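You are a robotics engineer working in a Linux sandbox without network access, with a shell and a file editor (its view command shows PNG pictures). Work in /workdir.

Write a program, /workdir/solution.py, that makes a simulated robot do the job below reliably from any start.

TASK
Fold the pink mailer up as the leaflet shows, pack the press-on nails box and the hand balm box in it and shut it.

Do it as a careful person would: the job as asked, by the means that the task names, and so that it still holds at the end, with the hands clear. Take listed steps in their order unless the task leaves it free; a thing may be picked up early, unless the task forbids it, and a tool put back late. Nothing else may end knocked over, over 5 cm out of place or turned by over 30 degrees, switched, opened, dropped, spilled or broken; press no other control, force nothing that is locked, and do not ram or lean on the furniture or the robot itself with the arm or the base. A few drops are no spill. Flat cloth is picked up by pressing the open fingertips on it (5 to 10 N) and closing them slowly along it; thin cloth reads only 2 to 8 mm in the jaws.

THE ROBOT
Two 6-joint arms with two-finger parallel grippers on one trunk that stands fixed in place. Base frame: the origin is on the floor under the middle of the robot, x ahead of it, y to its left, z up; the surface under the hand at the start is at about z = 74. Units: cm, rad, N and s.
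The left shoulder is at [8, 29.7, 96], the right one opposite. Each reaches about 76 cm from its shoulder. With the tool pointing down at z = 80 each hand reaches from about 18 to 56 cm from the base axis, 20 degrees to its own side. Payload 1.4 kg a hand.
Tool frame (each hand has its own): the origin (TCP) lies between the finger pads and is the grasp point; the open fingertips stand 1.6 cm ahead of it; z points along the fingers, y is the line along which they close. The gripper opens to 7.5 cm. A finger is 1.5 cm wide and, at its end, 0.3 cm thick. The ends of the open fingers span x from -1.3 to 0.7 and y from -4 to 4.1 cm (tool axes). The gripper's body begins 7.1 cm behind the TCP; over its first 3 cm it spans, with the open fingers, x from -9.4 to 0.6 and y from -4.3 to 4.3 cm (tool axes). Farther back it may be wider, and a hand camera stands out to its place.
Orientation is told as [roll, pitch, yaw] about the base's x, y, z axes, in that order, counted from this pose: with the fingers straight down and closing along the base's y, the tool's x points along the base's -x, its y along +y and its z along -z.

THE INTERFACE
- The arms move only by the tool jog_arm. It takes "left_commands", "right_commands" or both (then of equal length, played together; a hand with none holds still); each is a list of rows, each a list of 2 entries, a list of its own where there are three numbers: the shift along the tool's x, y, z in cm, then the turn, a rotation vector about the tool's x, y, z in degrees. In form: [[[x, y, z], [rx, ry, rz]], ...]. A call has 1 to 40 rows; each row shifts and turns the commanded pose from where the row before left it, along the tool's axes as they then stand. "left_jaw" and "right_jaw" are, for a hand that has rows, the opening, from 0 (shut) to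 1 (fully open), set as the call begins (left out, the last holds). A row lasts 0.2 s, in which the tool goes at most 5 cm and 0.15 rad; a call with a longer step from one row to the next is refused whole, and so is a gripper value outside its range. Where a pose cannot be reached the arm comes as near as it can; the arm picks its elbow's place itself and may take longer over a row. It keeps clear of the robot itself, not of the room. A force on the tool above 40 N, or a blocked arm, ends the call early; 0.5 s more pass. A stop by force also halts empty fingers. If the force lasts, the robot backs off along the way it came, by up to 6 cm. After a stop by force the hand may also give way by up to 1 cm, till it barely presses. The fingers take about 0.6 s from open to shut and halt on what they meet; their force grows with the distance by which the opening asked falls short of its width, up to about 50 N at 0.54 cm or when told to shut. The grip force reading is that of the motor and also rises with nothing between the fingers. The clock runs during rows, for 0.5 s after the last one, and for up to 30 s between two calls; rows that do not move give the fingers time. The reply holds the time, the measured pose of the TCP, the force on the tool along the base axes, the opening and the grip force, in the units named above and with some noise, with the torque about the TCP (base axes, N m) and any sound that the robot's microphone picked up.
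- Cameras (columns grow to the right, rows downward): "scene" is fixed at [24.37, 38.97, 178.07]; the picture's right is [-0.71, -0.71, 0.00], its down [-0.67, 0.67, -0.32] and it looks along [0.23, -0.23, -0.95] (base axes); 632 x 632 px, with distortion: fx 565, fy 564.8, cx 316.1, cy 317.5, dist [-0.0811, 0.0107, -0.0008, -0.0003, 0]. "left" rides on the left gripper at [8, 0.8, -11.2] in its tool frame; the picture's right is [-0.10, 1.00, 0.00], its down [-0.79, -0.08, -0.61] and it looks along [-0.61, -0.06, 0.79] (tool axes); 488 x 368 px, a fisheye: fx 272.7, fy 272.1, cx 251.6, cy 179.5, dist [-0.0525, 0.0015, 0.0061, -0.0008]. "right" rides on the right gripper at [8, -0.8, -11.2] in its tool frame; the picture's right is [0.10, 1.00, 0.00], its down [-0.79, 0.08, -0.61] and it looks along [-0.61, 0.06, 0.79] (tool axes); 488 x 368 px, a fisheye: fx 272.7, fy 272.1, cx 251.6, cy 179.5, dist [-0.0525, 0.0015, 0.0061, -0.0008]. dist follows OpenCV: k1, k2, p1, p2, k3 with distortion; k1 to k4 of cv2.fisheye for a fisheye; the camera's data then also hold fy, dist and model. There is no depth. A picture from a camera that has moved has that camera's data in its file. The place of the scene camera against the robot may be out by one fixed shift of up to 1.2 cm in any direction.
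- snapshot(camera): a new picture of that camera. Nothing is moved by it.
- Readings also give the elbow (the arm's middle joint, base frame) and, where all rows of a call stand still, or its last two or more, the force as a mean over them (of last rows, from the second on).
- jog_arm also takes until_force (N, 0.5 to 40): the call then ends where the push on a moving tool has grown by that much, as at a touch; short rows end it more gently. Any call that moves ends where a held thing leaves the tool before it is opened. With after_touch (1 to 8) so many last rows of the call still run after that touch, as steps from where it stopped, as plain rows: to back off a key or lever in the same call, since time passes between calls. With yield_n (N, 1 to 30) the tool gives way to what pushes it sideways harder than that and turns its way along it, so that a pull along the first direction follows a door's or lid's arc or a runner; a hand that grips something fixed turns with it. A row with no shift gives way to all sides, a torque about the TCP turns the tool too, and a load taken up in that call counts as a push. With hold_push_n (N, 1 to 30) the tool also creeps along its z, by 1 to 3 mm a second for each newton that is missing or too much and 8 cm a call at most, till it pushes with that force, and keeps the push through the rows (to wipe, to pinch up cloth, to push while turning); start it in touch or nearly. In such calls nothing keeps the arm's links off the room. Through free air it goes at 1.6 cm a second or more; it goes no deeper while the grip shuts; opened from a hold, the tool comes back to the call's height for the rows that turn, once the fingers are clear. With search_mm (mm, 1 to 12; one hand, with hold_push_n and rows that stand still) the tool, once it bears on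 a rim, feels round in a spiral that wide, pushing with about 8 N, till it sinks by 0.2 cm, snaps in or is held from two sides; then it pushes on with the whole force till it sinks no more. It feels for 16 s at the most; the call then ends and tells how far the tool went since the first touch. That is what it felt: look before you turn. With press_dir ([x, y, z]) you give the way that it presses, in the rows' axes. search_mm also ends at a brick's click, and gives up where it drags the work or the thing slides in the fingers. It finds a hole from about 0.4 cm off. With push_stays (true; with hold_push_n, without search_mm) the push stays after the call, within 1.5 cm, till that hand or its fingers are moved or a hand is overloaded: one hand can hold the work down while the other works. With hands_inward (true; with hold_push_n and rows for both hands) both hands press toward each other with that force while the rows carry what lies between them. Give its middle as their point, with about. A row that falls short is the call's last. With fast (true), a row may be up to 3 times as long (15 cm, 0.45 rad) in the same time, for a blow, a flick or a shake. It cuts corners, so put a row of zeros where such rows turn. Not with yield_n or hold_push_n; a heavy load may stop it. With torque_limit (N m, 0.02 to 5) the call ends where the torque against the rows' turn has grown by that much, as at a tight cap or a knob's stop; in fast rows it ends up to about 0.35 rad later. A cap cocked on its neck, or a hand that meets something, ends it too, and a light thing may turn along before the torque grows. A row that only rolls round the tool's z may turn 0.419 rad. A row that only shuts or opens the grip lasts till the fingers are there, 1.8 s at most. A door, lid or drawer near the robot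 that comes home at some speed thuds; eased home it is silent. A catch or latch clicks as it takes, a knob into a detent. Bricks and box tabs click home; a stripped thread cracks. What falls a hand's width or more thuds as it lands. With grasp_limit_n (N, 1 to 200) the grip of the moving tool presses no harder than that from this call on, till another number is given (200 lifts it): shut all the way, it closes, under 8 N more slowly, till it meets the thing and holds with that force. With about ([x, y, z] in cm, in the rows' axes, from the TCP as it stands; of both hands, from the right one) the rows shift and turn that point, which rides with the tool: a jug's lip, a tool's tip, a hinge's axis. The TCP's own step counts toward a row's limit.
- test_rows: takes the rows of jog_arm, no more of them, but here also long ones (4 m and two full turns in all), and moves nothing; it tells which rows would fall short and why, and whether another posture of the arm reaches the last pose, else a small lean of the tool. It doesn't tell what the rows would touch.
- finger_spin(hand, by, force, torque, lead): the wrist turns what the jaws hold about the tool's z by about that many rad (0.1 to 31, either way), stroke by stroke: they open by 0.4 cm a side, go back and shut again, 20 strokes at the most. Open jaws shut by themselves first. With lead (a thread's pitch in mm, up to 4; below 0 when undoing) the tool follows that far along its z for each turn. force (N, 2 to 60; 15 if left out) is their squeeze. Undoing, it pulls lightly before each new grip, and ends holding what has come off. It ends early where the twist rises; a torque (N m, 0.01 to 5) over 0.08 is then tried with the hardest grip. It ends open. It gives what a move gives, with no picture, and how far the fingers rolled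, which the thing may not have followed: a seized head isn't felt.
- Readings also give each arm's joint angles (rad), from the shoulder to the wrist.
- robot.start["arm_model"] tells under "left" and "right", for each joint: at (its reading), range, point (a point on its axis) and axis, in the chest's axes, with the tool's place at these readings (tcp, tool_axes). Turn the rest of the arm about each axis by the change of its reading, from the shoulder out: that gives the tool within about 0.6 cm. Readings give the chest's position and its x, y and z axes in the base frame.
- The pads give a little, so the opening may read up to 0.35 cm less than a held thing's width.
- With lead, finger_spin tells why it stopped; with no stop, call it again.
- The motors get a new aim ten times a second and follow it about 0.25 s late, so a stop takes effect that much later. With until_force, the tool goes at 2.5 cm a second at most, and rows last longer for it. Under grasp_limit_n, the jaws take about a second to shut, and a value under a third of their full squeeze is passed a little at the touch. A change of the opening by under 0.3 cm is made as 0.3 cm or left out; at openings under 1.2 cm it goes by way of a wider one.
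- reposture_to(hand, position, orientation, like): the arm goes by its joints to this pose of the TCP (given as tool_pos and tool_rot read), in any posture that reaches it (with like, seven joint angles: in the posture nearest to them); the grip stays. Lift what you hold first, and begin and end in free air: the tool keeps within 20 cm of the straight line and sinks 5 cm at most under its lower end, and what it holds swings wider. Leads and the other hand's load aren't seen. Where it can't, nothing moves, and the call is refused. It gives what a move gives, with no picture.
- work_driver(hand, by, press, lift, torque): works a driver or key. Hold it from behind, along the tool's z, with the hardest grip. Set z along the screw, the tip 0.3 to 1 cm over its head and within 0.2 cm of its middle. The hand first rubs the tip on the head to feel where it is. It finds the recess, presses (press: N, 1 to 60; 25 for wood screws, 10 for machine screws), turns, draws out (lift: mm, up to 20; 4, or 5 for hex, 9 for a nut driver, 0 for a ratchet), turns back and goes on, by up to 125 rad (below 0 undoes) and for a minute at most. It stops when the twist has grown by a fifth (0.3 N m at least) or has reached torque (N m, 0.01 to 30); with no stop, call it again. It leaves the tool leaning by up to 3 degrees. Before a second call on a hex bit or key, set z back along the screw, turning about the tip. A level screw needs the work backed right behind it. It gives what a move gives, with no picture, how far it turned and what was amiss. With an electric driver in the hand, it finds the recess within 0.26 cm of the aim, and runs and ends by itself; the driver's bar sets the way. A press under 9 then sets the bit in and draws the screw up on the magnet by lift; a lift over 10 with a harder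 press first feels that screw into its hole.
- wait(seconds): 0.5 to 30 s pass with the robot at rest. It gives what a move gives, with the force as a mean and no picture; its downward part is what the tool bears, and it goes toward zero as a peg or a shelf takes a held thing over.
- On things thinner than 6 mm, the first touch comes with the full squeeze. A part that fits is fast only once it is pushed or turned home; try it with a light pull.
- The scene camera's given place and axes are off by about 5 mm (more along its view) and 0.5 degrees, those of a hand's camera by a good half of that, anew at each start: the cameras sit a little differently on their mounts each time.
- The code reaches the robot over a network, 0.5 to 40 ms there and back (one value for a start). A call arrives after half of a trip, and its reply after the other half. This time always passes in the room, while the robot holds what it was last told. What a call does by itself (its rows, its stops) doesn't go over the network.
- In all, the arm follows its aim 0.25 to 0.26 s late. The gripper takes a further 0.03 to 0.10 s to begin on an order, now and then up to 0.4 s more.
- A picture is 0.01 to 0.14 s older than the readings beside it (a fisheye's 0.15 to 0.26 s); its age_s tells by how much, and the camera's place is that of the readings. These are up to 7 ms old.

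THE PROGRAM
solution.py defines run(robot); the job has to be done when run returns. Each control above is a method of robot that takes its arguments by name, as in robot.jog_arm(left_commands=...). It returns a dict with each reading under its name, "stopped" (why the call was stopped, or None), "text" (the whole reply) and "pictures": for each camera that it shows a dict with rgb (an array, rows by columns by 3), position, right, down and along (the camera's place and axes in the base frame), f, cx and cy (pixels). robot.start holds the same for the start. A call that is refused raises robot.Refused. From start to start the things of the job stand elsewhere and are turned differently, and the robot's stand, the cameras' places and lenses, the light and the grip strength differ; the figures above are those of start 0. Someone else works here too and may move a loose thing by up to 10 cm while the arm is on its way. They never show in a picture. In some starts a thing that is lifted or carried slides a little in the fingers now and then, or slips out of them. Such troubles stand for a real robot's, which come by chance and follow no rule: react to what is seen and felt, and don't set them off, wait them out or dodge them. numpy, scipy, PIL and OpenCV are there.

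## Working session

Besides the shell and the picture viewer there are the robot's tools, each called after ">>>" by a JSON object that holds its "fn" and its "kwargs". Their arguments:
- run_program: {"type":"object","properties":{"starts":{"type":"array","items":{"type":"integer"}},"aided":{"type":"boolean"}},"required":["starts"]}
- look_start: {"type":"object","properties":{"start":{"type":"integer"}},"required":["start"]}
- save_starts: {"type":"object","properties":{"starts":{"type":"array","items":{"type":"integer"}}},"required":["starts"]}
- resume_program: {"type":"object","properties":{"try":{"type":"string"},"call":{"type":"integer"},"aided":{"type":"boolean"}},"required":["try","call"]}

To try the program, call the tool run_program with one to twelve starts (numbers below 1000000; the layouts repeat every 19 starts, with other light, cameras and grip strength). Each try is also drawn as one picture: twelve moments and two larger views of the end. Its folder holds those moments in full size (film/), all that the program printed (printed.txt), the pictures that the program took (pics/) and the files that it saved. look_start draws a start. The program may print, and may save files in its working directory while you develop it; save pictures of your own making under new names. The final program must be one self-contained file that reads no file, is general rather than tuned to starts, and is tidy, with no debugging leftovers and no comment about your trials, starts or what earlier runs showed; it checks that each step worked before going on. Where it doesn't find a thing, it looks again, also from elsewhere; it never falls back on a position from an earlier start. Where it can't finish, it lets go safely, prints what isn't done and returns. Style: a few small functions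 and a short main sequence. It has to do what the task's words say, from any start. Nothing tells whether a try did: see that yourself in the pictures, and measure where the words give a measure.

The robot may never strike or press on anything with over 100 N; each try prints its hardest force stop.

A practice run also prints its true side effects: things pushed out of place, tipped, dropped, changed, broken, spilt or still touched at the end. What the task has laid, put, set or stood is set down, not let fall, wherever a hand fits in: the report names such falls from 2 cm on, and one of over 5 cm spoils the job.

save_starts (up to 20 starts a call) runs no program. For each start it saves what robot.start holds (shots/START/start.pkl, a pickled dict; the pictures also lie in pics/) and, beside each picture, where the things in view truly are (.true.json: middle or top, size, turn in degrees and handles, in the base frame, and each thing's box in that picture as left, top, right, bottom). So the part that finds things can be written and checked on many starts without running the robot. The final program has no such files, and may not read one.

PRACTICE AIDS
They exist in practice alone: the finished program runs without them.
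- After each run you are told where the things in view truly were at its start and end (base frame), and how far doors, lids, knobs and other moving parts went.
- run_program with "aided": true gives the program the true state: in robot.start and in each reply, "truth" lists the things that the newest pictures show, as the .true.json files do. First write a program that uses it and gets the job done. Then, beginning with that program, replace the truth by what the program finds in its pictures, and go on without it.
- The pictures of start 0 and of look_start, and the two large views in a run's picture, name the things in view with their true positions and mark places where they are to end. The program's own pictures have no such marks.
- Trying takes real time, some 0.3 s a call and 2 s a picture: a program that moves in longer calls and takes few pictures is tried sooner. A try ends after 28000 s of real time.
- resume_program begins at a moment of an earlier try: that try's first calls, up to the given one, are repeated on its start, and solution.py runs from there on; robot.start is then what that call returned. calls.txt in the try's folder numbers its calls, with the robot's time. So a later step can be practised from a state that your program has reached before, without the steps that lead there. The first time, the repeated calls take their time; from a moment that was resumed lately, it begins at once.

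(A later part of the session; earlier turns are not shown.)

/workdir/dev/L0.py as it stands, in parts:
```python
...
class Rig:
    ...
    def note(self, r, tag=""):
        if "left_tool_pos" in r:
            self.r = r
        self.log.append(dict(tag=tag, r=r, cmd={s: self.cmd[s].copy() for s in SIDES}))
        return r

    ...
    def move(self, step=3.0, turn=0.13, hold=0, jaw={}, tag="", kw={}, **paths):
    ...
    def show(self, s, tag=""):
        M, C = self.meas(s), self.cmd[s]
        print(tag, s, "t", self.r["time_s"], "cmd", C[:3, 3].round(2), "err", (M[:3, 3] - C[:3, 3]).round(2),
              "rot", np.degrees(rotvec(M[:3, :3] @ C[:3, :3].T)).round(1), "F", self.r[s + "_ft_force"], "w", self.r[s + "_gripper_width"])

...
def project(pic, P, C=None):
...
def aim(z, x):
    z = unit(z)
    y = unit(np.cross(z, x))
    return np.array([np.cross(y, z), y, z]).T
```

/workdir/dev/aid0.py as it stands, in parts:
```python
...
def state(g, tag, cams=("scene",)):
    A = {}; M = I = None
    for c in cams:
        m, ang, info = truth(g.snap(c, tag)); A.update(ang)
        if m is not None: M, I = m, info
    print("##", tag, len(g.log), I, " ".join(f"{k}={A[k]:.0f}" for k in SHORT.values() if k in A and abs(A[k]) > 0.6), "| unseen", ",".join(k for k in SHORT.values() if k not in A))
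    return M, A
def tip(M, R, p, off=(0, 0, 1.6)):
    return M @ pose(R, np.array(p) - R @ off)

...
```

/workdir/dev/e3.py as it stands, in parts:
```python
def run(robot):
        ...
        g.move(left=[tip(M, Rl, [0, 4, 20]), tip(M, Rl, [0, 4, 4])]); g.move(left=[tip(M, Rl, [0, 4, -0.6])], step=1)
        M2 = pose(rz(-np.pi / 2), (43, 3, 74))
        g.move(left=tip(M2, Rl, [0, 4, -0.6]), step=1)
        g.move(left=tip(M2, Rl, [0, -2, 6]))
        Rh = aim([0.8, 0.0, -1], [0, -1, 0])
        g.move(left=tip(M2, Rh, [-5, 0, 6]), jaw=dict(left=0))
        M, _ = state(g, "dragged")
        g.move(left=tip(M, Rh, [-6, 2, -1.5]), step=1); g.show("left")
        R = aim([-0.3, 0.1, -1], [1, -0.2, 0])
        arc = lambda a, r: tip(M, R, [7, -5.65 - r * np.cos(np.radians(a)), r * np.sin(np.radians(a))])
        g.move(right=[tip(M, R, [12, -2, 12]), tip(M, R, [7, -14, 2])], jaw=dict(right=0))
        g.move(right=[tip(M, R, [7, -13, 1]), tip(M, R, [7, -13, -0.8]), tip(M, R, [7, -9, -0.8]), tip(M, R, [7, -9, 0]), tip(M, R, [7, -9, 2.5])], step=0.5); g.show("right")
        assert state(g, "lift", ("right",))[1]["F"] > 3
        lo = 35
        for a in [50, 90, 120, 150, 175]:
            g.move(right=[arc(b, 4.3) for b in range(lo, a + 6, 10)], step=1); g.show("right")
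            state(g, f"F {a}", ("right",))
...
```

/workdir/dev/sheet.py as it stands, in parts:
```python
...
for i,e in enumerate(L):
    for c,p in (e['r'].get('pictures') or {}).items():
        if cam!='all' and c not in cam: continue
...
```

View /workdir/v/a.png

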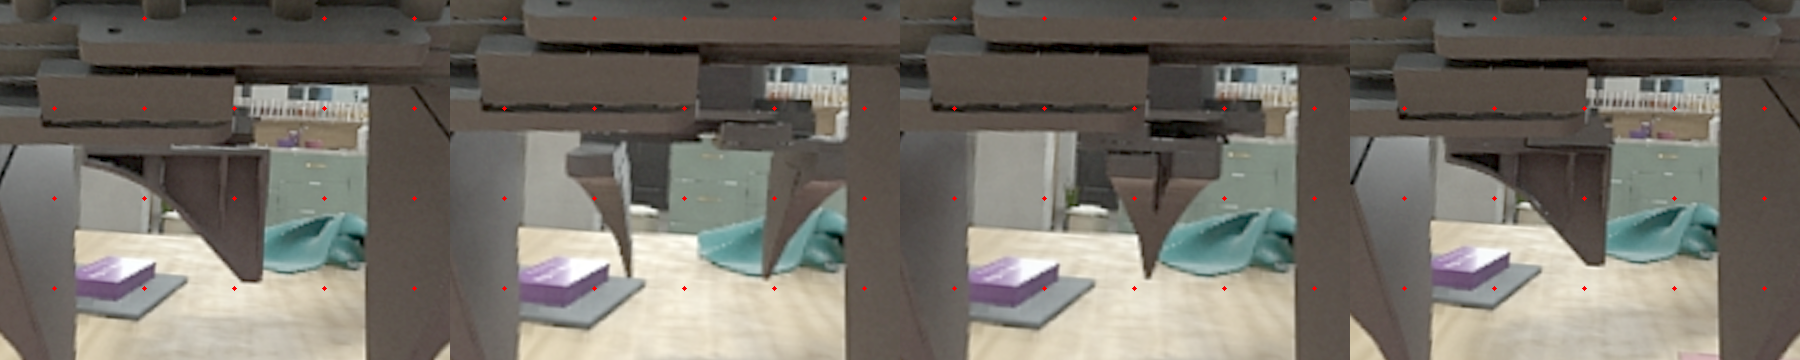

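```bash
cd /workdir/dev && python3 - <<'EOF'
s=open('e3.py').read()
a=s.index("        R = aim([-0.3, 0.1, -1]"); b=s.index("        lo = 35")
s=s[:a]+'''        first = True
        for name, R, jaw, off in [("closed 25", aim([-0.3, 0.45, -1], [1, 0, 0]), 0, (0, 0, 1.6)),
                                  ("pad 10", aim([-0.1, 0.18, -1], [1, 0, 0]), 1, (0, -3.8, 1.6)),
                                  ("pad 25", aim([-0.1, 0.45, -1], [1, 0, 0]), 1, (0, -3.8, 1.6))]:
            off = np.array(off) * [1, np.sign(R[1, 1]), 1]
            P = lambda v, w: tip(M, R, [7, v, w], off)
            g.move(right=([tip(M, R, [12, -2, 12])] if first else []) + [P(-12.6, 2)], jaw=dict(right=jaw)); first = False
            g.move(right=[P(-12.6, -0.6), P(-9, -0.6), P(-9, 0)], step=0.5); g.show("right")
            state(g, name + " push", ("right",))
            g.move(right=[P(-9, 2.2)], step=0.3); g.show("right")
            ok = state(g, name, ("right",))[1]["F"] > 3
            if name != "pad 25":
                g.move(right=[P(-12.6, 2.2)])
                state(g, name + " rel", ("right",))
        assert ok
        g.move(right=[P(-9, 3.5), P(-12.6, 3.5), P(-12.6, 8)], step=1)
        state(g, name + " rel", ("right",))
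        R = aim([-0.3, 0.3, -1], [1, 0, 0])
        arc = lambda a, r: tip(M, R, [7, -5.65 - r * np.cos(np.radians(a)), r * np.sin(np.radians(a))])
        g.move(right=[arc(45, 10), arc(0, 7), arc(0, 4), arc(20, 4)], jaw=dict(right=0), step=1)
'''+s[b:]
open('e3.py','w').write(s)
EOF
cat L0.py aid0.py e3.py > ../solution.py; cat > t.py <<'EOF'
from L0 import *
ims=[]
S=3.2
for s in range(19):
    d=pickle.load(open(f'../shots/{s}/start.pkl','rb'));p=d['pictures']['scene']
    Y,X=np.meshgrid(np.arange(65,-50,-1/S),np.arange(90,5,-1/S))
    m=project(p,np.stack([X,Y,0*X+74],-1)).astype(np.float32)
    im=cv2.remap(p['rgb'][:,:,::-1].copy(),m[...,0],m[...,1],cv2.INTER_LINEAR)
    for x in range(20,90,20): cv2.line(im,(0,int((90-x)*S)),(999,int((90-x)*S)),(255,0,0),1)
    for y in (-30,0,30): cv2.line(im,(int((65-y)*S),0),(int((65-y)*S),999),(255,0,0),1)
    cv2.putText(im,str(s),(5,20),0,0.7,(0,255,255),2);ims.append(im)
ims.append(im*0)
cv2.imwrite('../v/b.png',np.vstack([np.hstack(ims[i:i+5]) for i in range(0,20,5)]))
EOF
python3 t.py
```

```text
(no output)
```

>>> {"fn": "resume_program", "kwargs": {"try": "006_start8", "call": 18, "aided": true}}

```text
start 8: the program crashed; ended at 39 s after 1 calls; force stops 0; side effects: order box is still touched; picture: runs/009_start8/film.png
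truly, at the start (base frame, cm): pink mailer middle [26.1, 8.5, 74.1], turned -93.0 degrees; press-on nails box middle [46.8, -28.3, 75.6], turned -105.0 degrees; pink mailer inside top [26.5, 8.5, 74.3], turned -93.0 degrees; hand balm box middle [55.8, -30.7, 75.6], turned -105.0 degrees; guest towel middle [23.6, -49.0, 76.1], its own corners [[19.2, -44.2, 74.3], [25.2, -50.5, 74.6], [31.5, -59.0, 74.6], [28.8, -38.4, 74.5]], 35% lying open; pink mailer back wall middle [34.7, 8.0, 74.1], turned to -0.0 degrees (shut 90.0, open 0.0); pink mailer front wall middle [17.6, 8.9, 74.1], turned to 0.0 degrees (shut 90.0, open 0.0); pink mailer left outer wall middle [26.8, 20.7, 74.1], turned to -0.0 degrees (shut 90.0, open 0.0); pink mailer right outer wall middle [25.5, -3.7, 74.1], turned to -0.0 degrees (shut 90.0, open 0.0); pink mailer left back ear middle [35.1, 19.5, 74.1], turned to 0.0 degrees (shut 90.0, open 0.0); pink mailer left front ear middle [18.3, 20.4, 74.1], turned to -0.0 degrees (shut 90.0, open 0.0); pink mailer right back ear middle [33.9, -3.4, 74.1], turned to 0.0 degrees (shut 90.0, open 0.0); pink mailer right front ear middle [17.1, -2.5, 74.1], turned to -0.0 degrees (shut 90.0, open 0.0); pink mailer left wall top middle [26.9, 24.0, 74.1], turned to 0.0 degrees (shut 90.0, open 0.0); pink mailer right wall top middle [25.3, -7.0, 74.1], turned to 0.0 degrees (shut 90.0, open 0.0); pink mailer lid middle [43.1, 7.6, 74.1], turned to -0.0 degrees (shut 90.0, open 0.0)
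truly, at the end (base frame, cm): pink mailer middle [36.1, 3.2, 74.1], turned -81.0 degrees; press-on nails box middle [46.8, -28.3, 75.6], turned -105.0 degrees; pink mailer inside top [36.5, 3.2, 74.3], turned -81.0 degrees; hand balm box middle [55.8, -30.7, 75.6], turned -105.0 degrees; pink mailer right front ear middle [29.5, -9.5, 74.2], turned to 0.0 degrees (shut 90.0, open 0.0); pink mailer left back ear middle [42.6, 15.8, 74.2], turned to 0.0 degrees (shut 90.0, open 0.0); pink mailer left outer wall middle [34.2, 15.3, 74.2], turned to 0.0 degrees (shut 90.0, open 0.0); pink mailer back wall middle [44.5, 4.5, 74.2], turned to 0.0 degrees (shut 90.0, open 0.0); pink mailer front wall middle [27.6, 1.8, 74.2], turned to 0.0 degrees (shut 90.0, open 0.0); pink mailer left wall top middle [33.7, 18.5, 74.2], turned to 0.0 degrees (shut 90.0, open 0.0); pink mailer right outer wall middle [38.0, -9.0, 74.2], turned to 0.0 degrees (shut 90.0, open 0.0); pink mailer left inner wall middle [33.2, 21.6, 74.2], turned to -0.0 degrees (shut 90.0, open 0.0); pink mailer left front ear middle [26.0, 13.2, 74.2], turned to 0.0 degrees (shut 90.0, open 0.0); pink mailer left lid wing middle [51.3, 16.0, 74.2], turned to 0.0 degrees (shut 90.0, open 0.0); pink mailer right wall top middle [38.4, -12.1, 74.1], turned to -0.0 degrees (shut 90.0, open 0.0); pink mailer lid middle [52.8, 5.8, 74.1], turned to -0.0 degrees (shut 90.0, open 0.0)
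truly, parts that move: pink mailer back wall turns from 90 (shut) to 0 (open) degrees: -0 at the start, -0 to -0 on the way, 0 at the end; pink mailer front wall turns from 90 (shut) to 0 (open) degrees: 0 at the start, 0 to 0 on the way, 0 at the end; pink mailer left outer wall turns from 90 (shut) to 0 (open) degrees: -0 at the start, -0 to -0 on the way, 0 at the end; pink mailer right outer wall turns from 90 (shut) to 0 (open) degrees: -0 at the start, -0 to -0 on the way, 0 at the end; pink mailer left back ear turns from 90 (shut) to 0 (open) degrees: 0 at the start, 0 to 0 on the way, 0 at the end; pink mailer left front ear turns from 90 (shut) to 0 (open) degrees: -0 at the start, -0 to -0 on the way, 0 at the end; pink mailer right back ear turns from 90 (shut) to 0 (open) degrees: 0 at the start, 0 to 0 on the way, 0 at the end; pink mailer right front ear turns from 90 (shut) to 0 (open) degrees: -0 at the start, -0 to -0 on the way, 0 at the end
Traceback (most recent call last):
  File "solution.py", line 244, in run
    g.move(right=([tip(M, R, [12, -2, 12])] if first else []) + [P(-12.6, 2)], jaw=dict(right=jaw)); first = False
    ~~~~~~^^^^^^^^^^^^^^^^^^^^^^^^^^^^^^^^^^^^^^^^^^^^^^^^^^^^^^^^^^^^^^^^^^^^^^^^^^^^^^^^^^^^^^^^^
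  File "solution.py", line 83, in move
    raise RuntimeError(k + str(r[k]))
RuntimeError: right hand out of reach, approached as far as the arm canrow 21 (row 21: the arm would meet the robot's body; short by 1.5 cm and 0.0 rad)
```

```bash
cd /workdir; cat $(ls -d runs/* | tail -1)/out.txt | cut -c1-150; python3 dev/sheet.py -1 all 58: 5 380
```

```text
## dragged 17 ([36.1, 3.2, 74.2], -81.0, 0)  | unseen Ro,Rt,Ri,RF
 left t 34.1 cmd [36.98 10.43 73.75] err [ 1.74 -0.67  2.36] rot [-4.4 -2.6  0. ] F [4.7, 3.0, 7.3] w 0.0Traceback (most recent call last):
  File "/workdir/dev/sheet.py", line 28, in <module>
    cv2.imwrite('/workdir/v/a.png',np.vstack([np.hstack(ims[i:i+cols]) for i in range(0,len(ims),cols)]))
                                   ~~~~~~~~~^^^^^^^^^^^^^^^^^^^^^^^^^^^^^^^^^^^^^^^^^^^^^^^^^^^^^^^^^^^^
    return _nx.concatenate(arrs, 0, dtype=dtype, casting=casting)
           ~~~~~~~~~~~~~~~^^^^^^^^^^^^^^^^^^^^^^^^^^^^^^^^^^^^^^^
ValueError: need at least one array to concatenate
```

View /workdir/v/b.png

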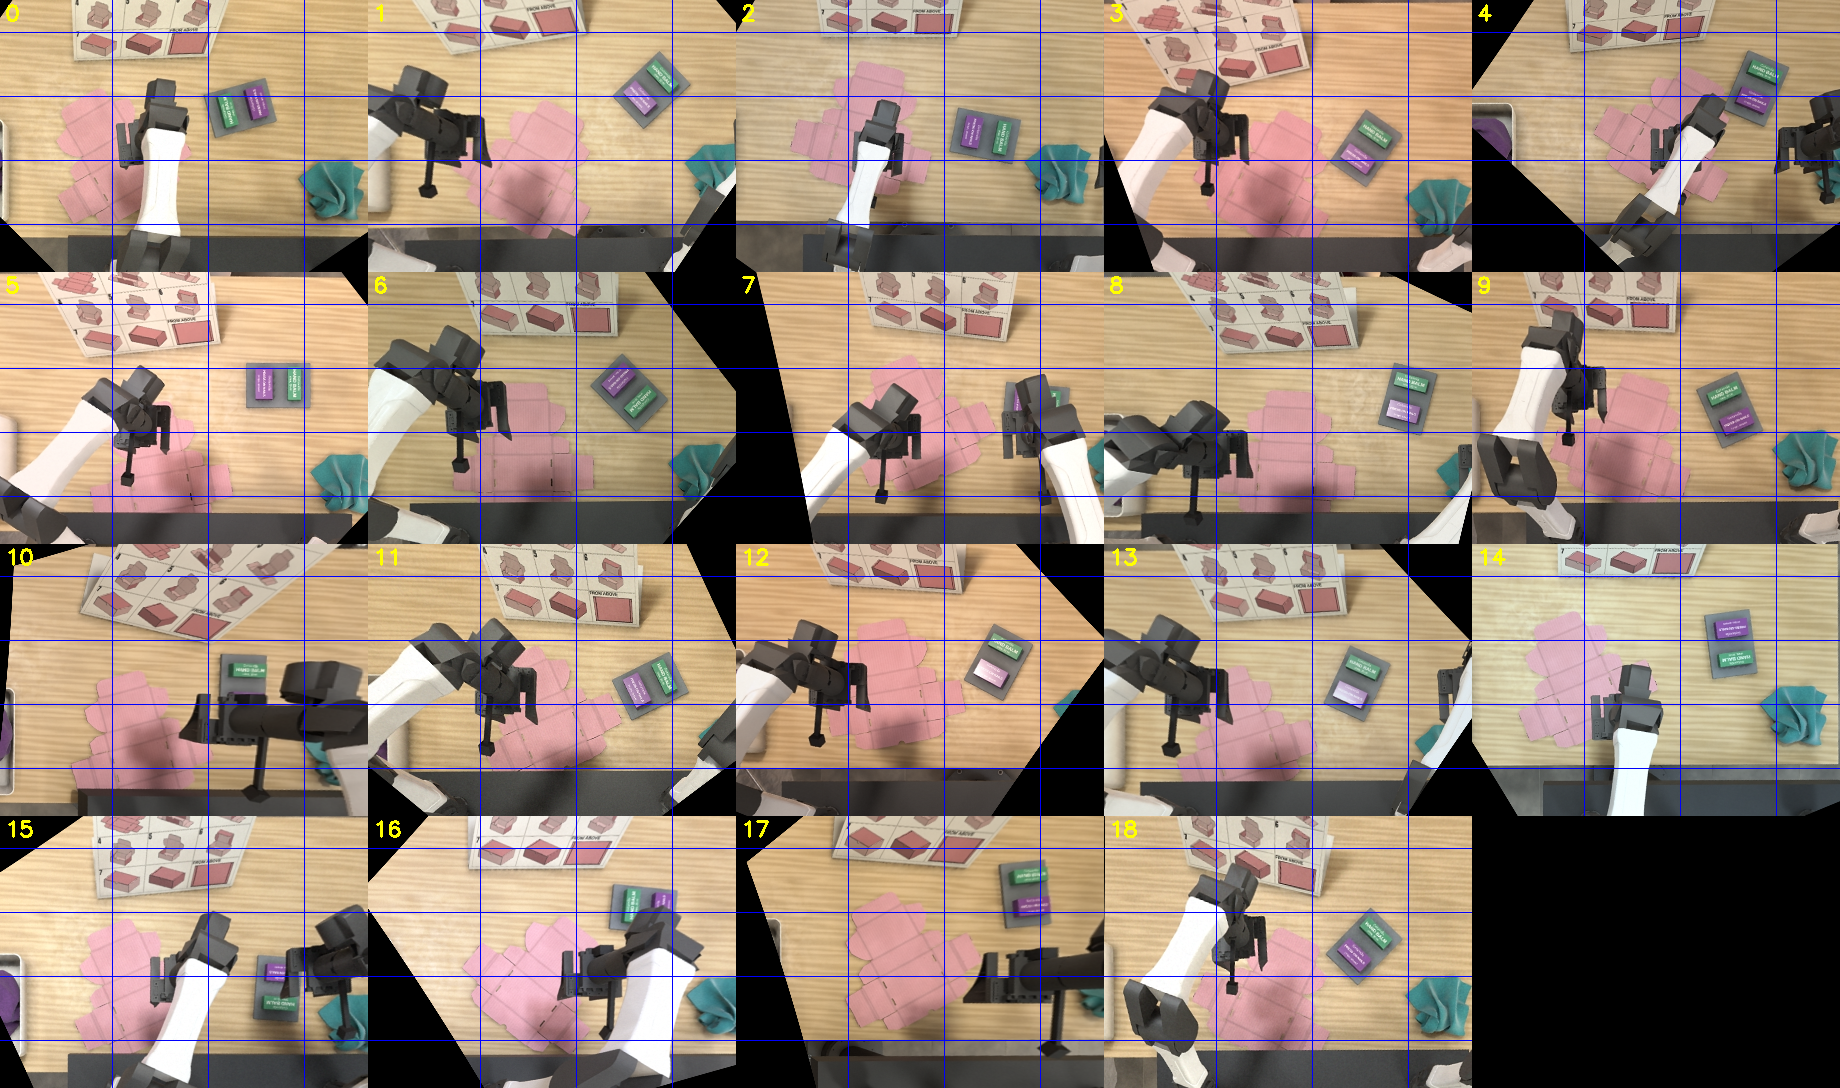

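```bash
cd /workdir/dev
python3 - <<'EOF'
s=open('e3.py').read()
a=s.index("        first = True"); b=s.index("    finally")
s=s[:a]+'''        R = aim([-1.3, 0.2, -1], [0, -1, 0])
        P = lambda *p: tip(M, R, p)
        g.move(right=[P(18, 8, 8), P(15.5, 8, 1.5)], jaw=dict(right=0))
        g.move(right=[P(15.5, 8, -0.6), P(11.7, 8, -0.6), P(11.7, 8, 0)], step=0.5); g.show("right")
        state(g, "push", ("right",))
        g.move(right=[P(11.7, 8, 2.5)], step=0.4); g.show("right")
        if state(g, "ear", ("right",))[1].get("RB", 9) > 3:
            g.move(right=[P(10, 9, 1), P(9, 9.5, 0.2), P(6, 9.5, 0.5)], step=0.5); g.show("right")
            state(g, "under", ("scene", "right"))
            arc = lambda a, r: P(6, 5.65 + r * np.cos(np.radians(a)), r * np.sin(np.radians(a)))
            for a in [50, 90, 120]:
                g.move(right=[arc(b, 4.3) for b in range(10, a + 1, 10)], step=1); g.show("right")
                state(g, f"B {a}", ("scene",))
                g.move(right=[arc(b, 4.3) for b in range(a, 0, -20)], step=2)
                state(g, f"B {a} rel", ("scene",))
            g.move(right=[P(18, 12, 2)])
            state(g, f"B free", ("scene",))
        g.move(right=[P(23, 0, 5), P(23, 0, 1.5)])
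        g.move(right=[P(23, 0, -0.6), P(19.5, 0, -0.6), P(19.5, 0, 3.5), P(19, 0, 6)], step=0.5); g.show("right")
        state(g, "side", ("right",))
        g.move(right=[P(19.5, 0, 1), P(13, 0, 0.7)], step=1)
        state(g, "under", ("right",))
        arc = lambda a, r: P(9.32 + r * np.cos(np.radians(a)), 0, r * np.sin(np.radians(a)))
        for a in [50, 90, 120, 150]:
            g.move(right=[arc(b, 4.3) for b in range(10, a + 1, 10)], step=1); g.show("right")
            state(g, f"R {a}", ("scene",))
            g.move(right=[arc(b, 4.3) for b in range(a, 0, -20)] + [arc(5, 10)], step=2)
            state(g, f"R {a} rel", ("right",))
        g.note(robot.wait(seconds=10))
        state(g, "wait", ("scene", "right", "left"))
'''+s[b:]
open('e3.py','w').write(s)
EOF
cat L0.py aid0.py e3.py > ../solution.py
```

```text
(no output)
```

>>> {"fn": "resume_program", "kwargs": {"try": "006_start8", "call": 18, "aided": true}}

```text
start 8: the program ran to its end; ended at 86 s after 30 calls; force stops 0; side effects: order box is still touched; picture: runs/010_start8/film.png
truly, at the start (base frame, cm): pink mailer middle [26.1, 8.5, 74.1], turned -93.0 degrees; press-on nails box middle [46.8, -28.3, 75.6], turned -105.0 degrees; pink mailer inside top [26.5, 8.5, 74.3], turned -93.0 degrees; hand balm box middle [55.8, -30.7, 75.6], turned -105.0 degrees; guest towel middle [23.6, -49.0, 76.1], its own corners [[19.2, -44.2, 74.3], [25.2, -50.5, 74.6], [31.5, -59.0, 74.6], [28.8, -38.4, 74.5]], 35% lying open; pink mailer back wall middle [34.7, 8.0, 74.1], turned to -0.0 degrees (shut 90.0, open 0.0); pink mailer front wall middle [17.6, 8.9, 74.1], turned to 0.0 degrees (shut 90.0, open 0.0); pink mailer left outer wall middle [26.8, 20.7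, 74.1], turned to -0.0 degrees (shut 90.0, open 0.0); pink mailer right outer wall middle [25.5, -3.7, 74.1], turned to -0.0 degrees (shut 90.0, open 0.0); pink mailer left back ear middle [35.1, 19.5, 74.1], turned to 0.0 degrees (shut 90.0, open 0.0); pink mailer left front ear middle [18.3, 20.4, 74.1], turned to -0.0 degrees (shut 90.0, open 0.0); pink mailer right back ear middle [33.9, -3.4, 74.1], turned to 0.0 degrees (shut 90.0, open 0.0); pink mailer right front ear middle [17.1, -2.5, 74.1], turned to -0.0 degrees (shut 90.0, open 0.0); pink mailer left wall top middle [26.9, 24.0, 74.1], turned to 0.0 degrees (shut 90.0, open 0.0); pink mailer right wall top middle [25.3, -7.0, 74.1], turned to 0.0 degrees (shut 90.0, open 0.0); pink mailer lid middle [43.1, 7.6, 74.1], turned to -0.0 degrees (shut 90.0, open 0.0)
truly, at the end (base frame, cm): pink mailer middle [36.2, 3.4, 74.1], turned -81.0 degrees; press-on nails box middle [47.0, -28.2, 75.6], turned -106.0 degrees; pink mailer inside top [36.6, 3.5, 74.3], turned -81.0 degrees; hand balm box middle [55.8, -30.6, 75.6], turned -105.0 degrees; pink mailer right inner wall middle [39.2, -15.0, 74.2], turned to 0.1 degrees (shut 90.0, open 0.0); pink mailer right wall top middle [38.7, -11.9, 74.2], turned to 0.0 degrees (shut 90.0, open 0.0); pink mailer left back ear middle [42.6, 16.1, 74.2], turned to 0.0 degrees (shut 90.0, open 0.0); pink mailer left outer wall middle [34.2, 15.5, 74.2], turned to 0.0 degrees (shut 90.0, open 0.0); pink mailer back wall middle [44.6, 4.8, 74.2], turned to 0.0 degrees (shut 90.0, open 0.0); pink mailer right outer wall middle [38.2, -8.7, 74.1], turned to -0.0 degrees (shut 90.0, open 0.0); pink mailer left wall top middle [33.6, 18.7, 74.2], turned to 0.0 degrees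 (shut 90.0, open 0.0); pink mailer right front ear middle [29.7, -9.3, 74.2], turned to 0.0 degrees (shut 90.0, open 0.0); pink mailer right back ear middle [46.3, -6.5, 74.2], turned to 0.0 degrees (shut 90.0, open 0.0); pink mailer left inner wall middle [33.1, 21.8, 74.2], turned to -0.0 degrees (shut 90.0, open 0.0); pink mailer left front ear middle [26.0, 13.4, 74.2], turned to 0.0 degrees (shut 90.0, open 0.0); pink mailer left lid wing middle [51.3, 16.4, 74.2], turned to 0.0 degrees (shut 90.0, open 0.0)
truly, parts that move: pink mailer back wall turns from 90 (shut) to 0 (open) degrees: -0 at the start, -0 to -0 on the way, 0 at the end; pink mailer front wall turns from 90 (shut) to 0 (open) degrees: 0 at the start, 0 to 0 on the way, 0 at the end; pink mailer left outer wall turns from 90 (shut) to 0 (open) degrees: -0 at the start, -0 to -0 on the way, 0 at the end; pink mailer right outer wall turns from 90 (shut) to 0 (open) degrees: -0 at the start, -0 to -0 on the way, -0 at the end; pink mailer left back ear turns from 90 (shut) to 0 (open) degrees: 0 at the start, 0 to 0 on the way, 0 at the end; pink mailer left front ear turns from 90 (shut) to 0 (open) degrees: -0 at the start, -0 to -0 on the way, 0 at the end; pink mailer right back ear turns from 90 (shut) to 0 (open) degrees: 0 at the start, 0 to 0.1 on the way, 0 at the end; pink mailer right front ear turns from 90 (shut) to 0 (open) degrees: -0 at the start, -0 to -0 on the way, 0 at the end
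```

```bash
cd /workdir; cat $(ls -d runs/* | tail -1)/out.txt | cut -c1-150; python3 dev/sheet.py -1 all 19: 5 380
```

```text
## dragged 17 ([36.1, 3.2, 74.2], -81.0, 0)  | unseen Ro,Rt,Ri,RF
 left t 34.1 cmd [36.98 10.43 73.75] err [ 1.74 -0.67  2.36] rot [-4.4 -2.6  0. ] F [4.7, 3.0, 7.3] w 0.0
 right t 40.4 cmd [45.84 -8.38 74.97] err [ 1.42 -2.1   0.53] rot [-0.  -0.9 -2.5] F [0.6, -7.6, 2.7] w 0.0
## push 21 ([36.1, 3.2, 74.1], -81.0, 0)  | unseen F,RF,lid,T
 right t 42.3 cmd [45.84 -8.38 77.47] err [ 0.2  -0.32 -0.83] rot [-1.1 -0.2 -0.2] F [3.7, 1.1, -3.6] w 0.0
## ear 23 ([36.2, 3.2, 74.1], -80.0, 0)  | unseen F,RF,lid,T
 right t 50.2 cmd [ 39.08 -16.84  80.97] err [ 0.04 -0.54 -0.63] rot [-1.   0.3 -0.1] F [3.8, -1.9, -1.5] w 0.0
## side 26 ([36.2, 3.2, 74.1], -80.0, 0)  | unseen RB,lid,Rw,T
## under 28 ([36.2, 3.2, 74.1], -80.0, 0)  | unseen F,lid,Rw,T
 right t 54.8 cmd [ 38.   -10.01  78.26] err [-0.06 -0.27 -0.3 ] rot [0.3 0.6 0. ] F [4.1, -0.7, -1.4] w 0.0
## R 50 30 ([36.2, 3.2, 74.1], -80.0, 0)  | unseen F,lid,Rw,T
## R 50 rel 32 ([36.2, 3.2, 74.1], -80.0, 0)  | unseen F,lid,Rw,T
 right t 59.9 cmd [37.56 -7.28 79.27] err [ 0.03 -0.36 -0.19] rot [0.2 0.6 0. ] F [2.3, -0.7, -1.2] w 0.0
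## R 90 34 ([36.2, 3.3, 74.1], -80.0, 0)  | unseen F,lid,Rw,T
## R 90 rel 36 ([36.2, 3.3, 74.1], -80.0, 0)  | unseen F,lid,Rw,T
 right t 65.9 cmd [37.23 -5.16 78.69] err [ 0.26 -0.2   0.38] rot [ 0.5 -0.   0.1] F [0.9, -2.3, 0.5] w 0.0
## R 120 38 ([36.2, 3.4, 74.1], -81.0, 0)  | unseen lid,Lw,Rw,T
## R 120 rel 40 ([36.2, 3.3, 74.1], -81.0, 0)  | unseen F,lid,Rw,T
 right t 72.9 cmd [36.98 -3.6  77.12] err [ 0.36 -0.16  0.72] rot [ 0.5 -0.4  0.2] F [-1.9, -0.3, 3.2] w 0.0
## R 150 42 ([36.2, 3.4, 74.1], -81.0, 0)  | unseen lid,Lw,Rw,T
## R 150 rel 44 ([36.2, 3.4, 74.1], -81.0, 0)  | unseen F,lid,Rw,T
## wait 48 ([36.2, 3.4, 74.1], -81.0, 0)  | unseen F,lid,Rw,T
```

View /workdir/v/a.png

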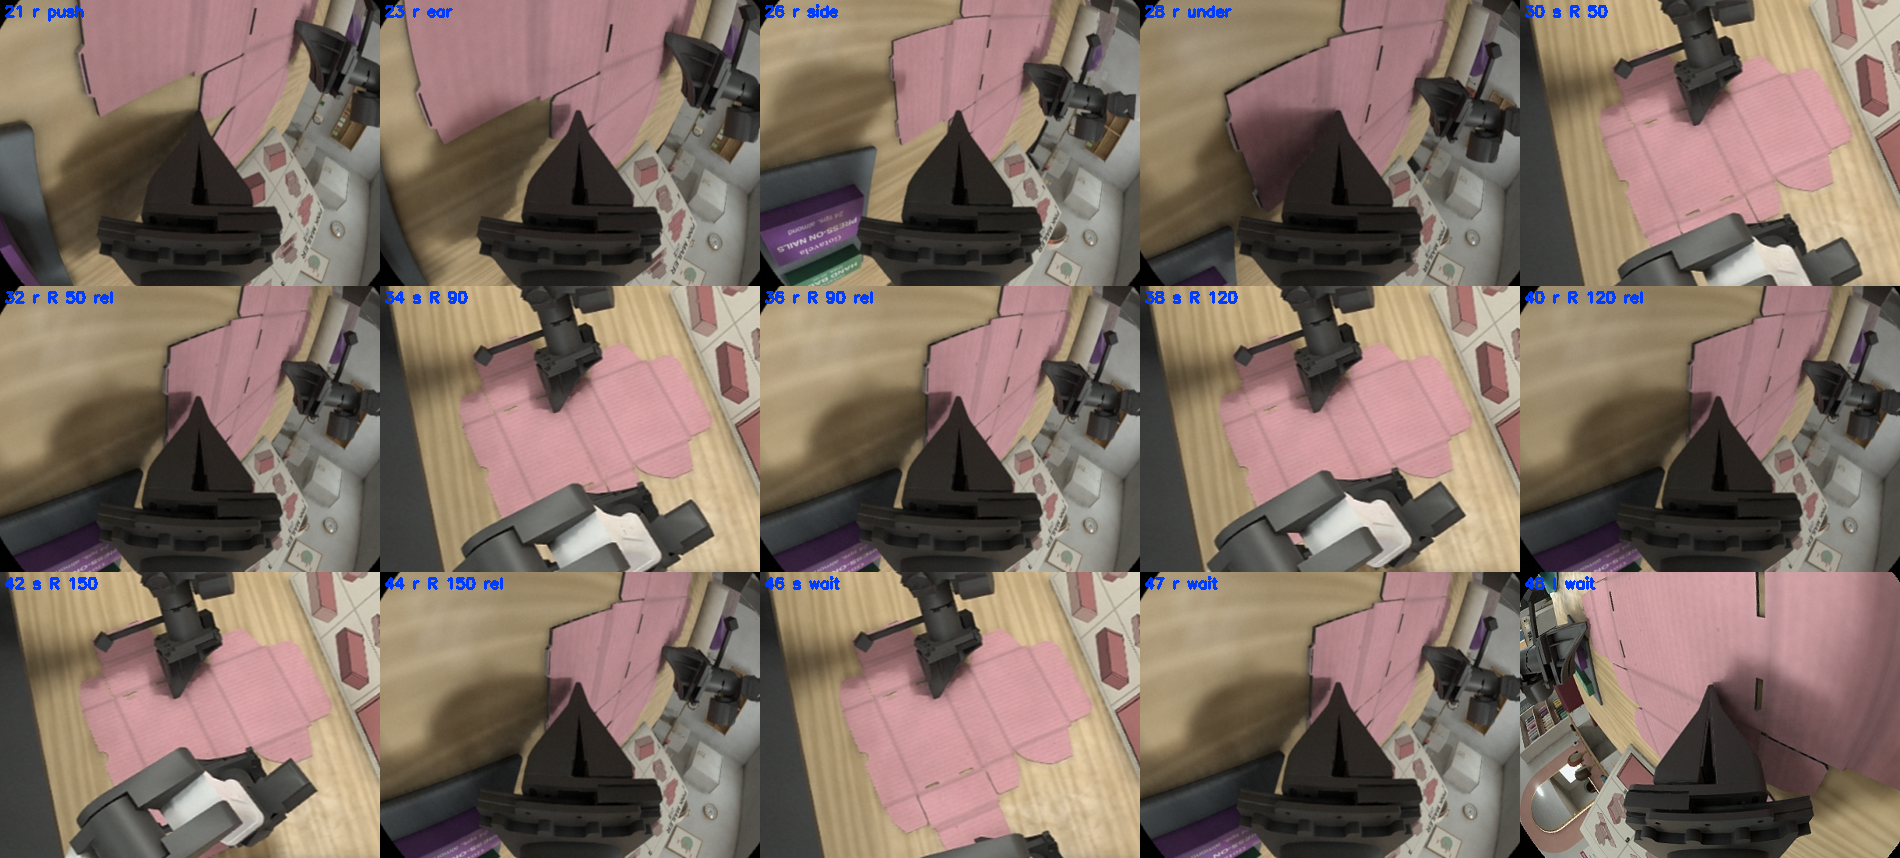

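```bash
cd /workdir/dev
python3 - <<'EOF'
s=open('e3.py').read()
a=s.index("        R = aim([-1.3, 0.2, -1]"); b=s.index("    finally")
s=s[:a]+'''        def lift(name, R, jaw, edge, d, key, h=2.2):
            d = np.array(d + [0.0]); e = np.array(edge + [0.0]); up = np.array([0, 0, 1.0])
            off = np.array([0, -3.75 * jaw * np.sign(R[:, 1] @ d), 1.6])
            P = lambda p: tip(M, R, p, off)
            g.move(right=[P(e - 1.3 * d + 6 * up), P(e - 1.3 * d + up)], jaw=dict(right=jaw))
            g.move(right=[P(e - 1.3 * d - 0.8 * up), P(e + 2.2 * d - 0.8 * up), P(e + 2.2 * d + h * up)], step=0.4); g.show("right")
            ok = state(g, name, ("right",))[1].get(key, 9) > 2
            g.move(right=[P(e - 2 * d + h * up), P(e - 2 * d + 6 * up)], step=1.5)
            return ok
        lift("RB pad25", aim([-0.47, 0, -1], [0, -1, 0]), 1, [14, 8], [-1, 0], "RB")
        lift("Rw pad45", aim([-1, 0.3, -1], [0, -1, 0]), 1, [13, 18], [-1, 0], "Rw")
        lift("RF closed 10", aim([-0.18, 0, -1], [0, -1, 0]), 0, [14, -8], [-1, 0], "RF")
        lift("F pad10", aim([-0.1, 0.15, -1], [1, 0, 0]), 1, [7, -11.4], [0, 1], "F")
        ok = lift("R pad25", aim([-0.47, 0, -1], [0, -1, 0]), 1, [21.5, 0], [-1, 0], "Ro", 5)
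        state(g, "rel", ("right",))
        assert ok
        R = aim([-1, 0.2, -1], [0, -1, 0])
        P = lambda *p: tip(M, R, p)
        g.move(right=[P(23, 0, 8), P(23, 0, 1.5)], jaw=dict(right=0))
        g.move(right=[P(23, 0, -0.4), P(19.5, 0, -0.4), P(19.5, 0, 2), P(18, 0, 1), P(13, 0, 0.9)], step=0.5); g.show("right")
        assert state(g, "under", ("right",))[1].get("Ro", 9) > 2
        arc = lambda a, r: P(9.32 + r * np.cos(np.radians(a)), 0, r * np.sin(np.radians(a)))
        for a in [50, 90, 120, 150]:
            g.move(right=[arc(b, 4.3) for b in range(10, a + 1, 10)], step=1); g.show("right")
            state(g, f"R {a}", ("left",))
            g.move(right=[arc(b, 4.3) for b in range(a, 0, -20)] + [arc(5, 10)], step=2)
            state(g, f"R {a} rel", ("right",))
        g.note(robot.wait(seconds=10))
        state(g, "wait", ("scene", "right", "left"))
'''+s[b:]
open('e3.py','w').write(s)
EOF
cat L0.py aid0.py e3.py > ../solution.py
```

```text
(no output)
```

>>> {"fn": "resume_program", "kwargs": {"try": "006_start8", "call": 18, "aided": true}}

```text
start 8: the program crashed; ended at 82 s after 21 calls; force stops 0; side effects: order box is still touched; picture: runs/011_start8/film.png
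truly, at the start (base frame, cm): pink mailer middle [26.1, 8.5, 74.1], turned -93.0 degrees; press-on nails box middle [46.8, -28.3, 75.6], turned -105.0 degrees; pink mailer inside top [26.5, 8.5, 74.3], turned -93.0 degrees; hand balm box middle [55.8, -30.7, 75.6], turned -105.0 degrees; guest towel middle [23.6, -49.0, 76.1], its own corners [[19.2, -44.2, 74.3], [25.2, -50.5, 74.6], [31.5, -59.0, 74.6], [28.8, -38.4, 74.5]], 35% lying open; pink mailer back wall middle [34.7, 8.0, 74.1], turned to -0.0 degrees (shut 90.0, open 0.0); pink mailer front wall middle [17.6, 8.9, 74.1], turned to 0.0 degrees (shut 90.0, open 0.0); pink mailer left outer wall middle [26.8, 20.7, 74.1], turned to -0.0 degrees (shut 90.0, open 0.0); pink mailer right outer wall middle [25.5, -3.7, 74.1], turned to -0.0 degrees (shut 90.0, open 0.0); pink mailer left back ear middle [35.1, 19.5, 74.1], turned to 0.0 degrees (shut 90.0, open 0.0); pink mailer left front ear middle [18.3, 20.4, 74.1], turned to -0.0 degrees (shut 90.0, open 0.0); pink mailer right back ear middle [33.9, -3.4, 74.1], turned to 0.0 degrees (shut 90.0, open 0.0); pink mailer right front ear middle [17.1, -2.5, 74.1], turned to -0.0 degrees (shut 90.0, open 0.0); pink mailer left wall top middle [26.9, 24.0, 74.1], turned to 0.0 degrees (shut 90.0, open 0.0); pink mailer right wall top middle [25.3, -7.0, 74.1], turned to 0.0 degrees (shut 90.0, open 0.0); pink mailer lid middle [43.1, 7.6, 74.1], turned to -0.0 degrees (shut 90.0, open 0.0)
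truly, at the end (base frame, cm): pink mailer middle [36.4, 3.1, 74.1], turned -79.0 degrees; press-on nails box middle [46.8, -28.3, 75.6], turned -105.0 degrees; pink mailer inside top [36.8, 3.2, 74.3], turned -79.0 degrees; hand balm box middle [55.8, -30.7, 75.6], turned -105.0 degrees; pink mailer left back ear middle [42.5, 16.0, 74.2], turned to 0.0 degrees (shut 90.0, open 0.0); pink mailer left outer wall middle [34.1, 15.1, 74.2], turned to 0.0 degrees (shut 90.0, open 0.0); pink mailer back wall middle [44.8, 4.7, 74.1], turned to 0.0 degrees (shut 90.0, open 0.0); pink mailer right inner wall middle [40.0, -15.2, 74.2], turned to 0.8 degrees (shut 90.0, open 0.0); pink mailer right wall top middle [39.4, -12.1, 74.2], turned to 0.6 degrees (shut 90.0, open 0.0); pink mailer left wall top middle [33.4, 18.3, 74.2], turned to 0.0 degrees (shut 90.0, open 0.0); pink mailer right outer wall middle [38.7, -8.9, 74.2], turned to 0.0 degrees (shut 90.0, open 0.0); pink mailer left inner wall middle [32.8, 21.4, 74.2], turned to -0.0 degrees (shut 90.0, open 0.0); pink mailer left front ear middle [25.9, 12.7, 74.2], turned to 0.0 degrees (shut 90.0, open 0.0); pink mailer left lid wing middle [51.1, 16.5, 74.2], turned to 0.0 degrees (shut 90.0, open 0.0); pink mailer front wall middle [28.0, 1.5, 74.2], turned to 0.1 degrees (shut 90.0, open 0.0); pink mailer right front ear middle [30.3, -9.8, 74.2], turned to 0.0 degrees (shut 90.0, open 0.0)
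truly, parts that move: pink mailer back wall turns from 90 (shut) to 0 (open) degrees: -0 at the start, -0 to -0 on the way, 0 at the end; pink mailer front wall turns from 90 (shut) to 0 (open) degrees: 0 at the start, 0 to 0.1 on the way, 0.1 at the end; pink mailer left outer wall turns from 90 (shut) to 0 (open) degrees: -0 at the start, -0 to -0 on the way, 0 at the end; pink mailer right outer wall turns from 90 (shut) to 0 (open) degrees: -0 at the start, -0 to -0 on the way, 0 at the end; pink mailer left back ear turns from 90 (shut) to 0 (open) degrees: 0 at the start, 0 to 0 on the way, 0 at the end; pink mailer left front ear turns from 90 (shut) to 0 (open) degrees: -0 at the start, -0 to -0 on the way, 0 at the end; pink mailer right back ear turns from 90 (shut) to 0 (open) degrees: 0 at the start, 0 to 6.5 on the way, 0.5 at the end; pink mailer right front ear turns from 90 (shut) to 0 (open) degrees: -0 at the start, -0 to -0 on the way, 0 at the end
Traceback (most recent call last):
  File "solution.py", line 253, in run
    assert ok
           ^^
AssertionError
```

```bash
cd /workdir; cat $(ls -d runs/* | tail -1)/out.txt | cut -c1-170; python3 dev/sheet.py -1 all 19: 5 380
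```

```text
## dragged 17 ([36.1, 3.2, 74.2], -81.0, 0)  | unseen Ro,Rt,Ri,RF
 left t 34.1 cmd [36.98 10.43 73.75] err [ 1.74 -0.67  2.36] rot [-4.4 -2.6  0. ] F [4.7, 3.0, 7.3] w 0.0
 right t 41.6 cmd [45.42 -4.52 79.24] err [ 0.68 -1.57 -1.3 ] rot [-2.  -0.6 -0.8] F [0.1, -2.8, -3.0] w 7.5
## RB pad25 21 ([36.1, 3.1, 74.1], -81.0, 0) RB=6 | unseen F,RF,lid,T
 right t 50.0 cmd [55.   -3.18 79.96] err [ 0.12 -0.91 -1.32] rot [-0.9  0.9 -0.8] F [2.9, -1.1, -1.0] w 7.5
## Rw pad45 25 ([36.6, 2.9, 74.1], -77.0, 0)  | unseen Ro,Rt,Ri,RF
 right t 59.3 cmd [30.09 -9.99 77.77] err [-0.58 -1.08 -0.63] rot [-2.2  1.3  0. ] F [0.2, -1.3, -3.0] w 0.0
## RF closed 10 29 ([36.1, 3.1, 74.1], -80.0, 0)  | unseen RB,lid,Rw,T
 right t 69.5 cmd [31.56 -4.77 78.33] err [-0.52 -0.18 -0.68] rot [-0.5  1.2  0.1] F [-1.3, 0.3, -2.1] w 7.5
## F pad10 33 ([36.5, 3.0, 74.1], -78.0, 0)  | unseen RB,lid,Rw,T
 right t 81.1 cmd [ 38.69 -13.18  82.04] err [-0.15 -0.48 -0.88] rot [-1.2  0.4  0.1] F [-0.8, -1.5, -2.6] w 7.5
## R pad25 37 ([36.4, 3.1, 74.1], -79.0, 0) Ri=1 | unseen F,lid,Rw,T
## rel 39 ([36.4, 3.1, 74.1], -79.0, 0) Ri=1 | unseen RB,lid,Rw,T
```

View /workdir/v/a.png

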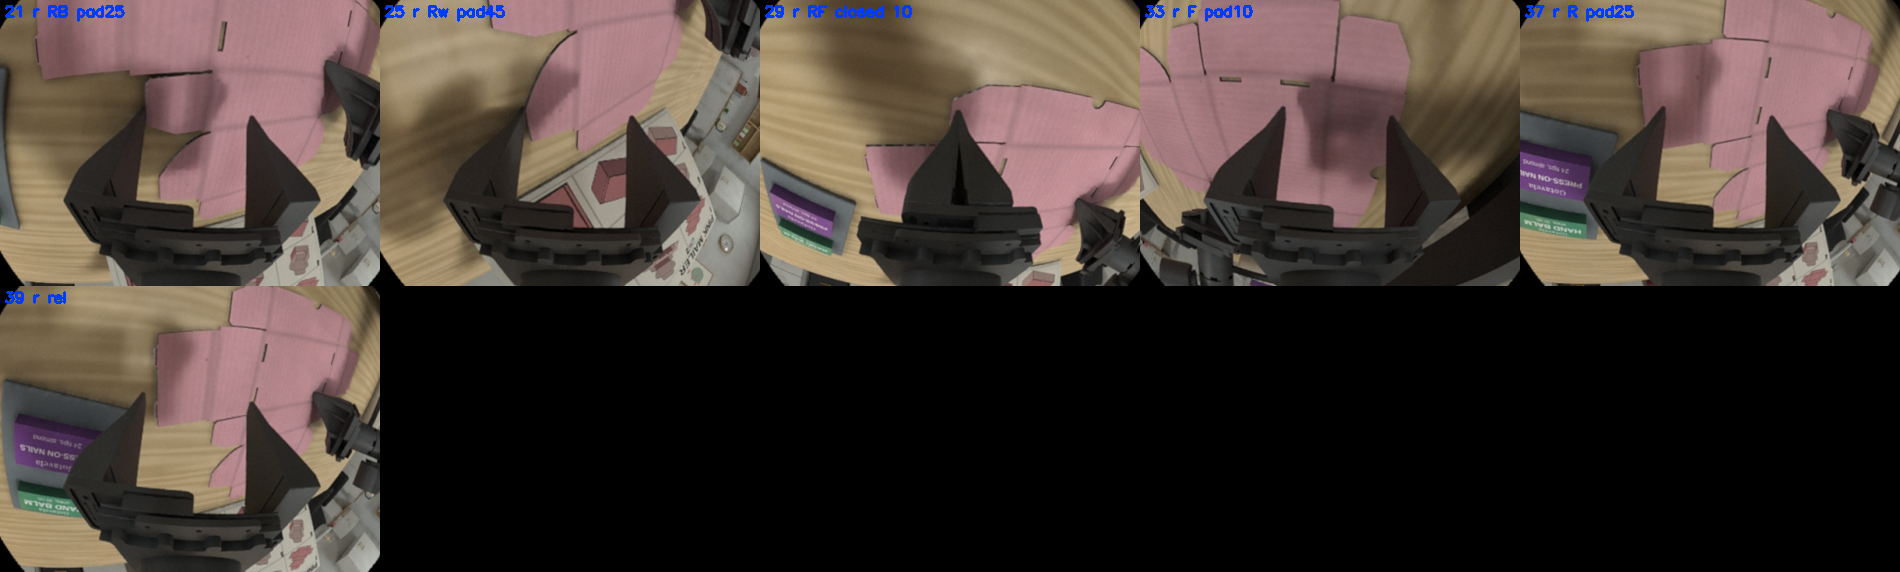

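```bash
cd /workdir/dev
python3 - <<'EOF'
s=open('e3.py').read()
a=s.index("        def lift("); b=s.index("    finally")
s=s[:a]+'''        def test(name, R, hinge, L, d, key, angs, r):
            d = np.array(d + [0.0]); h = np.array(hinge + [0.0]); e = h - L * d; up = np.array([0, 0, 1.0])
            off = np.array([0, -3.75 * np.sign(R[:, 1] @ d), 1.6])
            P = lambda p: tip(M, R, p, off)
            arc = lambda a, r: P(h + r * (-d * np.cos(np.radians(a)) + up * np.sin(np.radians(a))) + 1.0 * d + up * 0.7)
            g.move(right=[P(e - 1.3 * d + 6 * up), P(e - 1.3 * d + up)], jaw=dict(right=1))
            g.move(right=[P(e - 1.3 * d - 0.8 * up), P(e + 2.4 * d - 0.8 * up), arc(15, L - 1.4), arc(30, L - 1.4)], step=0.5); g.show("right")
            if state(g, name, ("right",))[1].get(key, 9) > 2:
                lo = 30
                for a in angs:
                    g.move(right=[arc(b, r) for b in range(lo, a + 1, 10)], step=2); g.show("right")
                    state(g, f"{name} {a}", ("right",))
                    lo = max(0, a - 90)
                    g.move(right=[arc(b, r) for b in range(a, lo - 1, -30)], step=3)
                    state(g, f"{name} {a} rel", ("right",))
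                g.note(robot.wait(seconds=8))
                state(g, "wait", ("right",))
            g.move(right=[P(e - 2 * d + 6 * up)], step=1.5)
        test("RB", aim([-0.47, 0, -1], [0, -1, 0]), [9, 8], 5, [-1, 0], "RB", [60, 90, 120, 150], 3.4)
        test("R", aim([-0.47, 0, -1], [0, -1, 0]), [9.3, 0], 12.2, [-1, 0], "Ro", [60, 90], 9.5)
'''+s[b:]
open('e3.py','w').write(s)
EOF
cat L0.py aid0.py e3.py > ../solution.py
```

```text
(no output)
```

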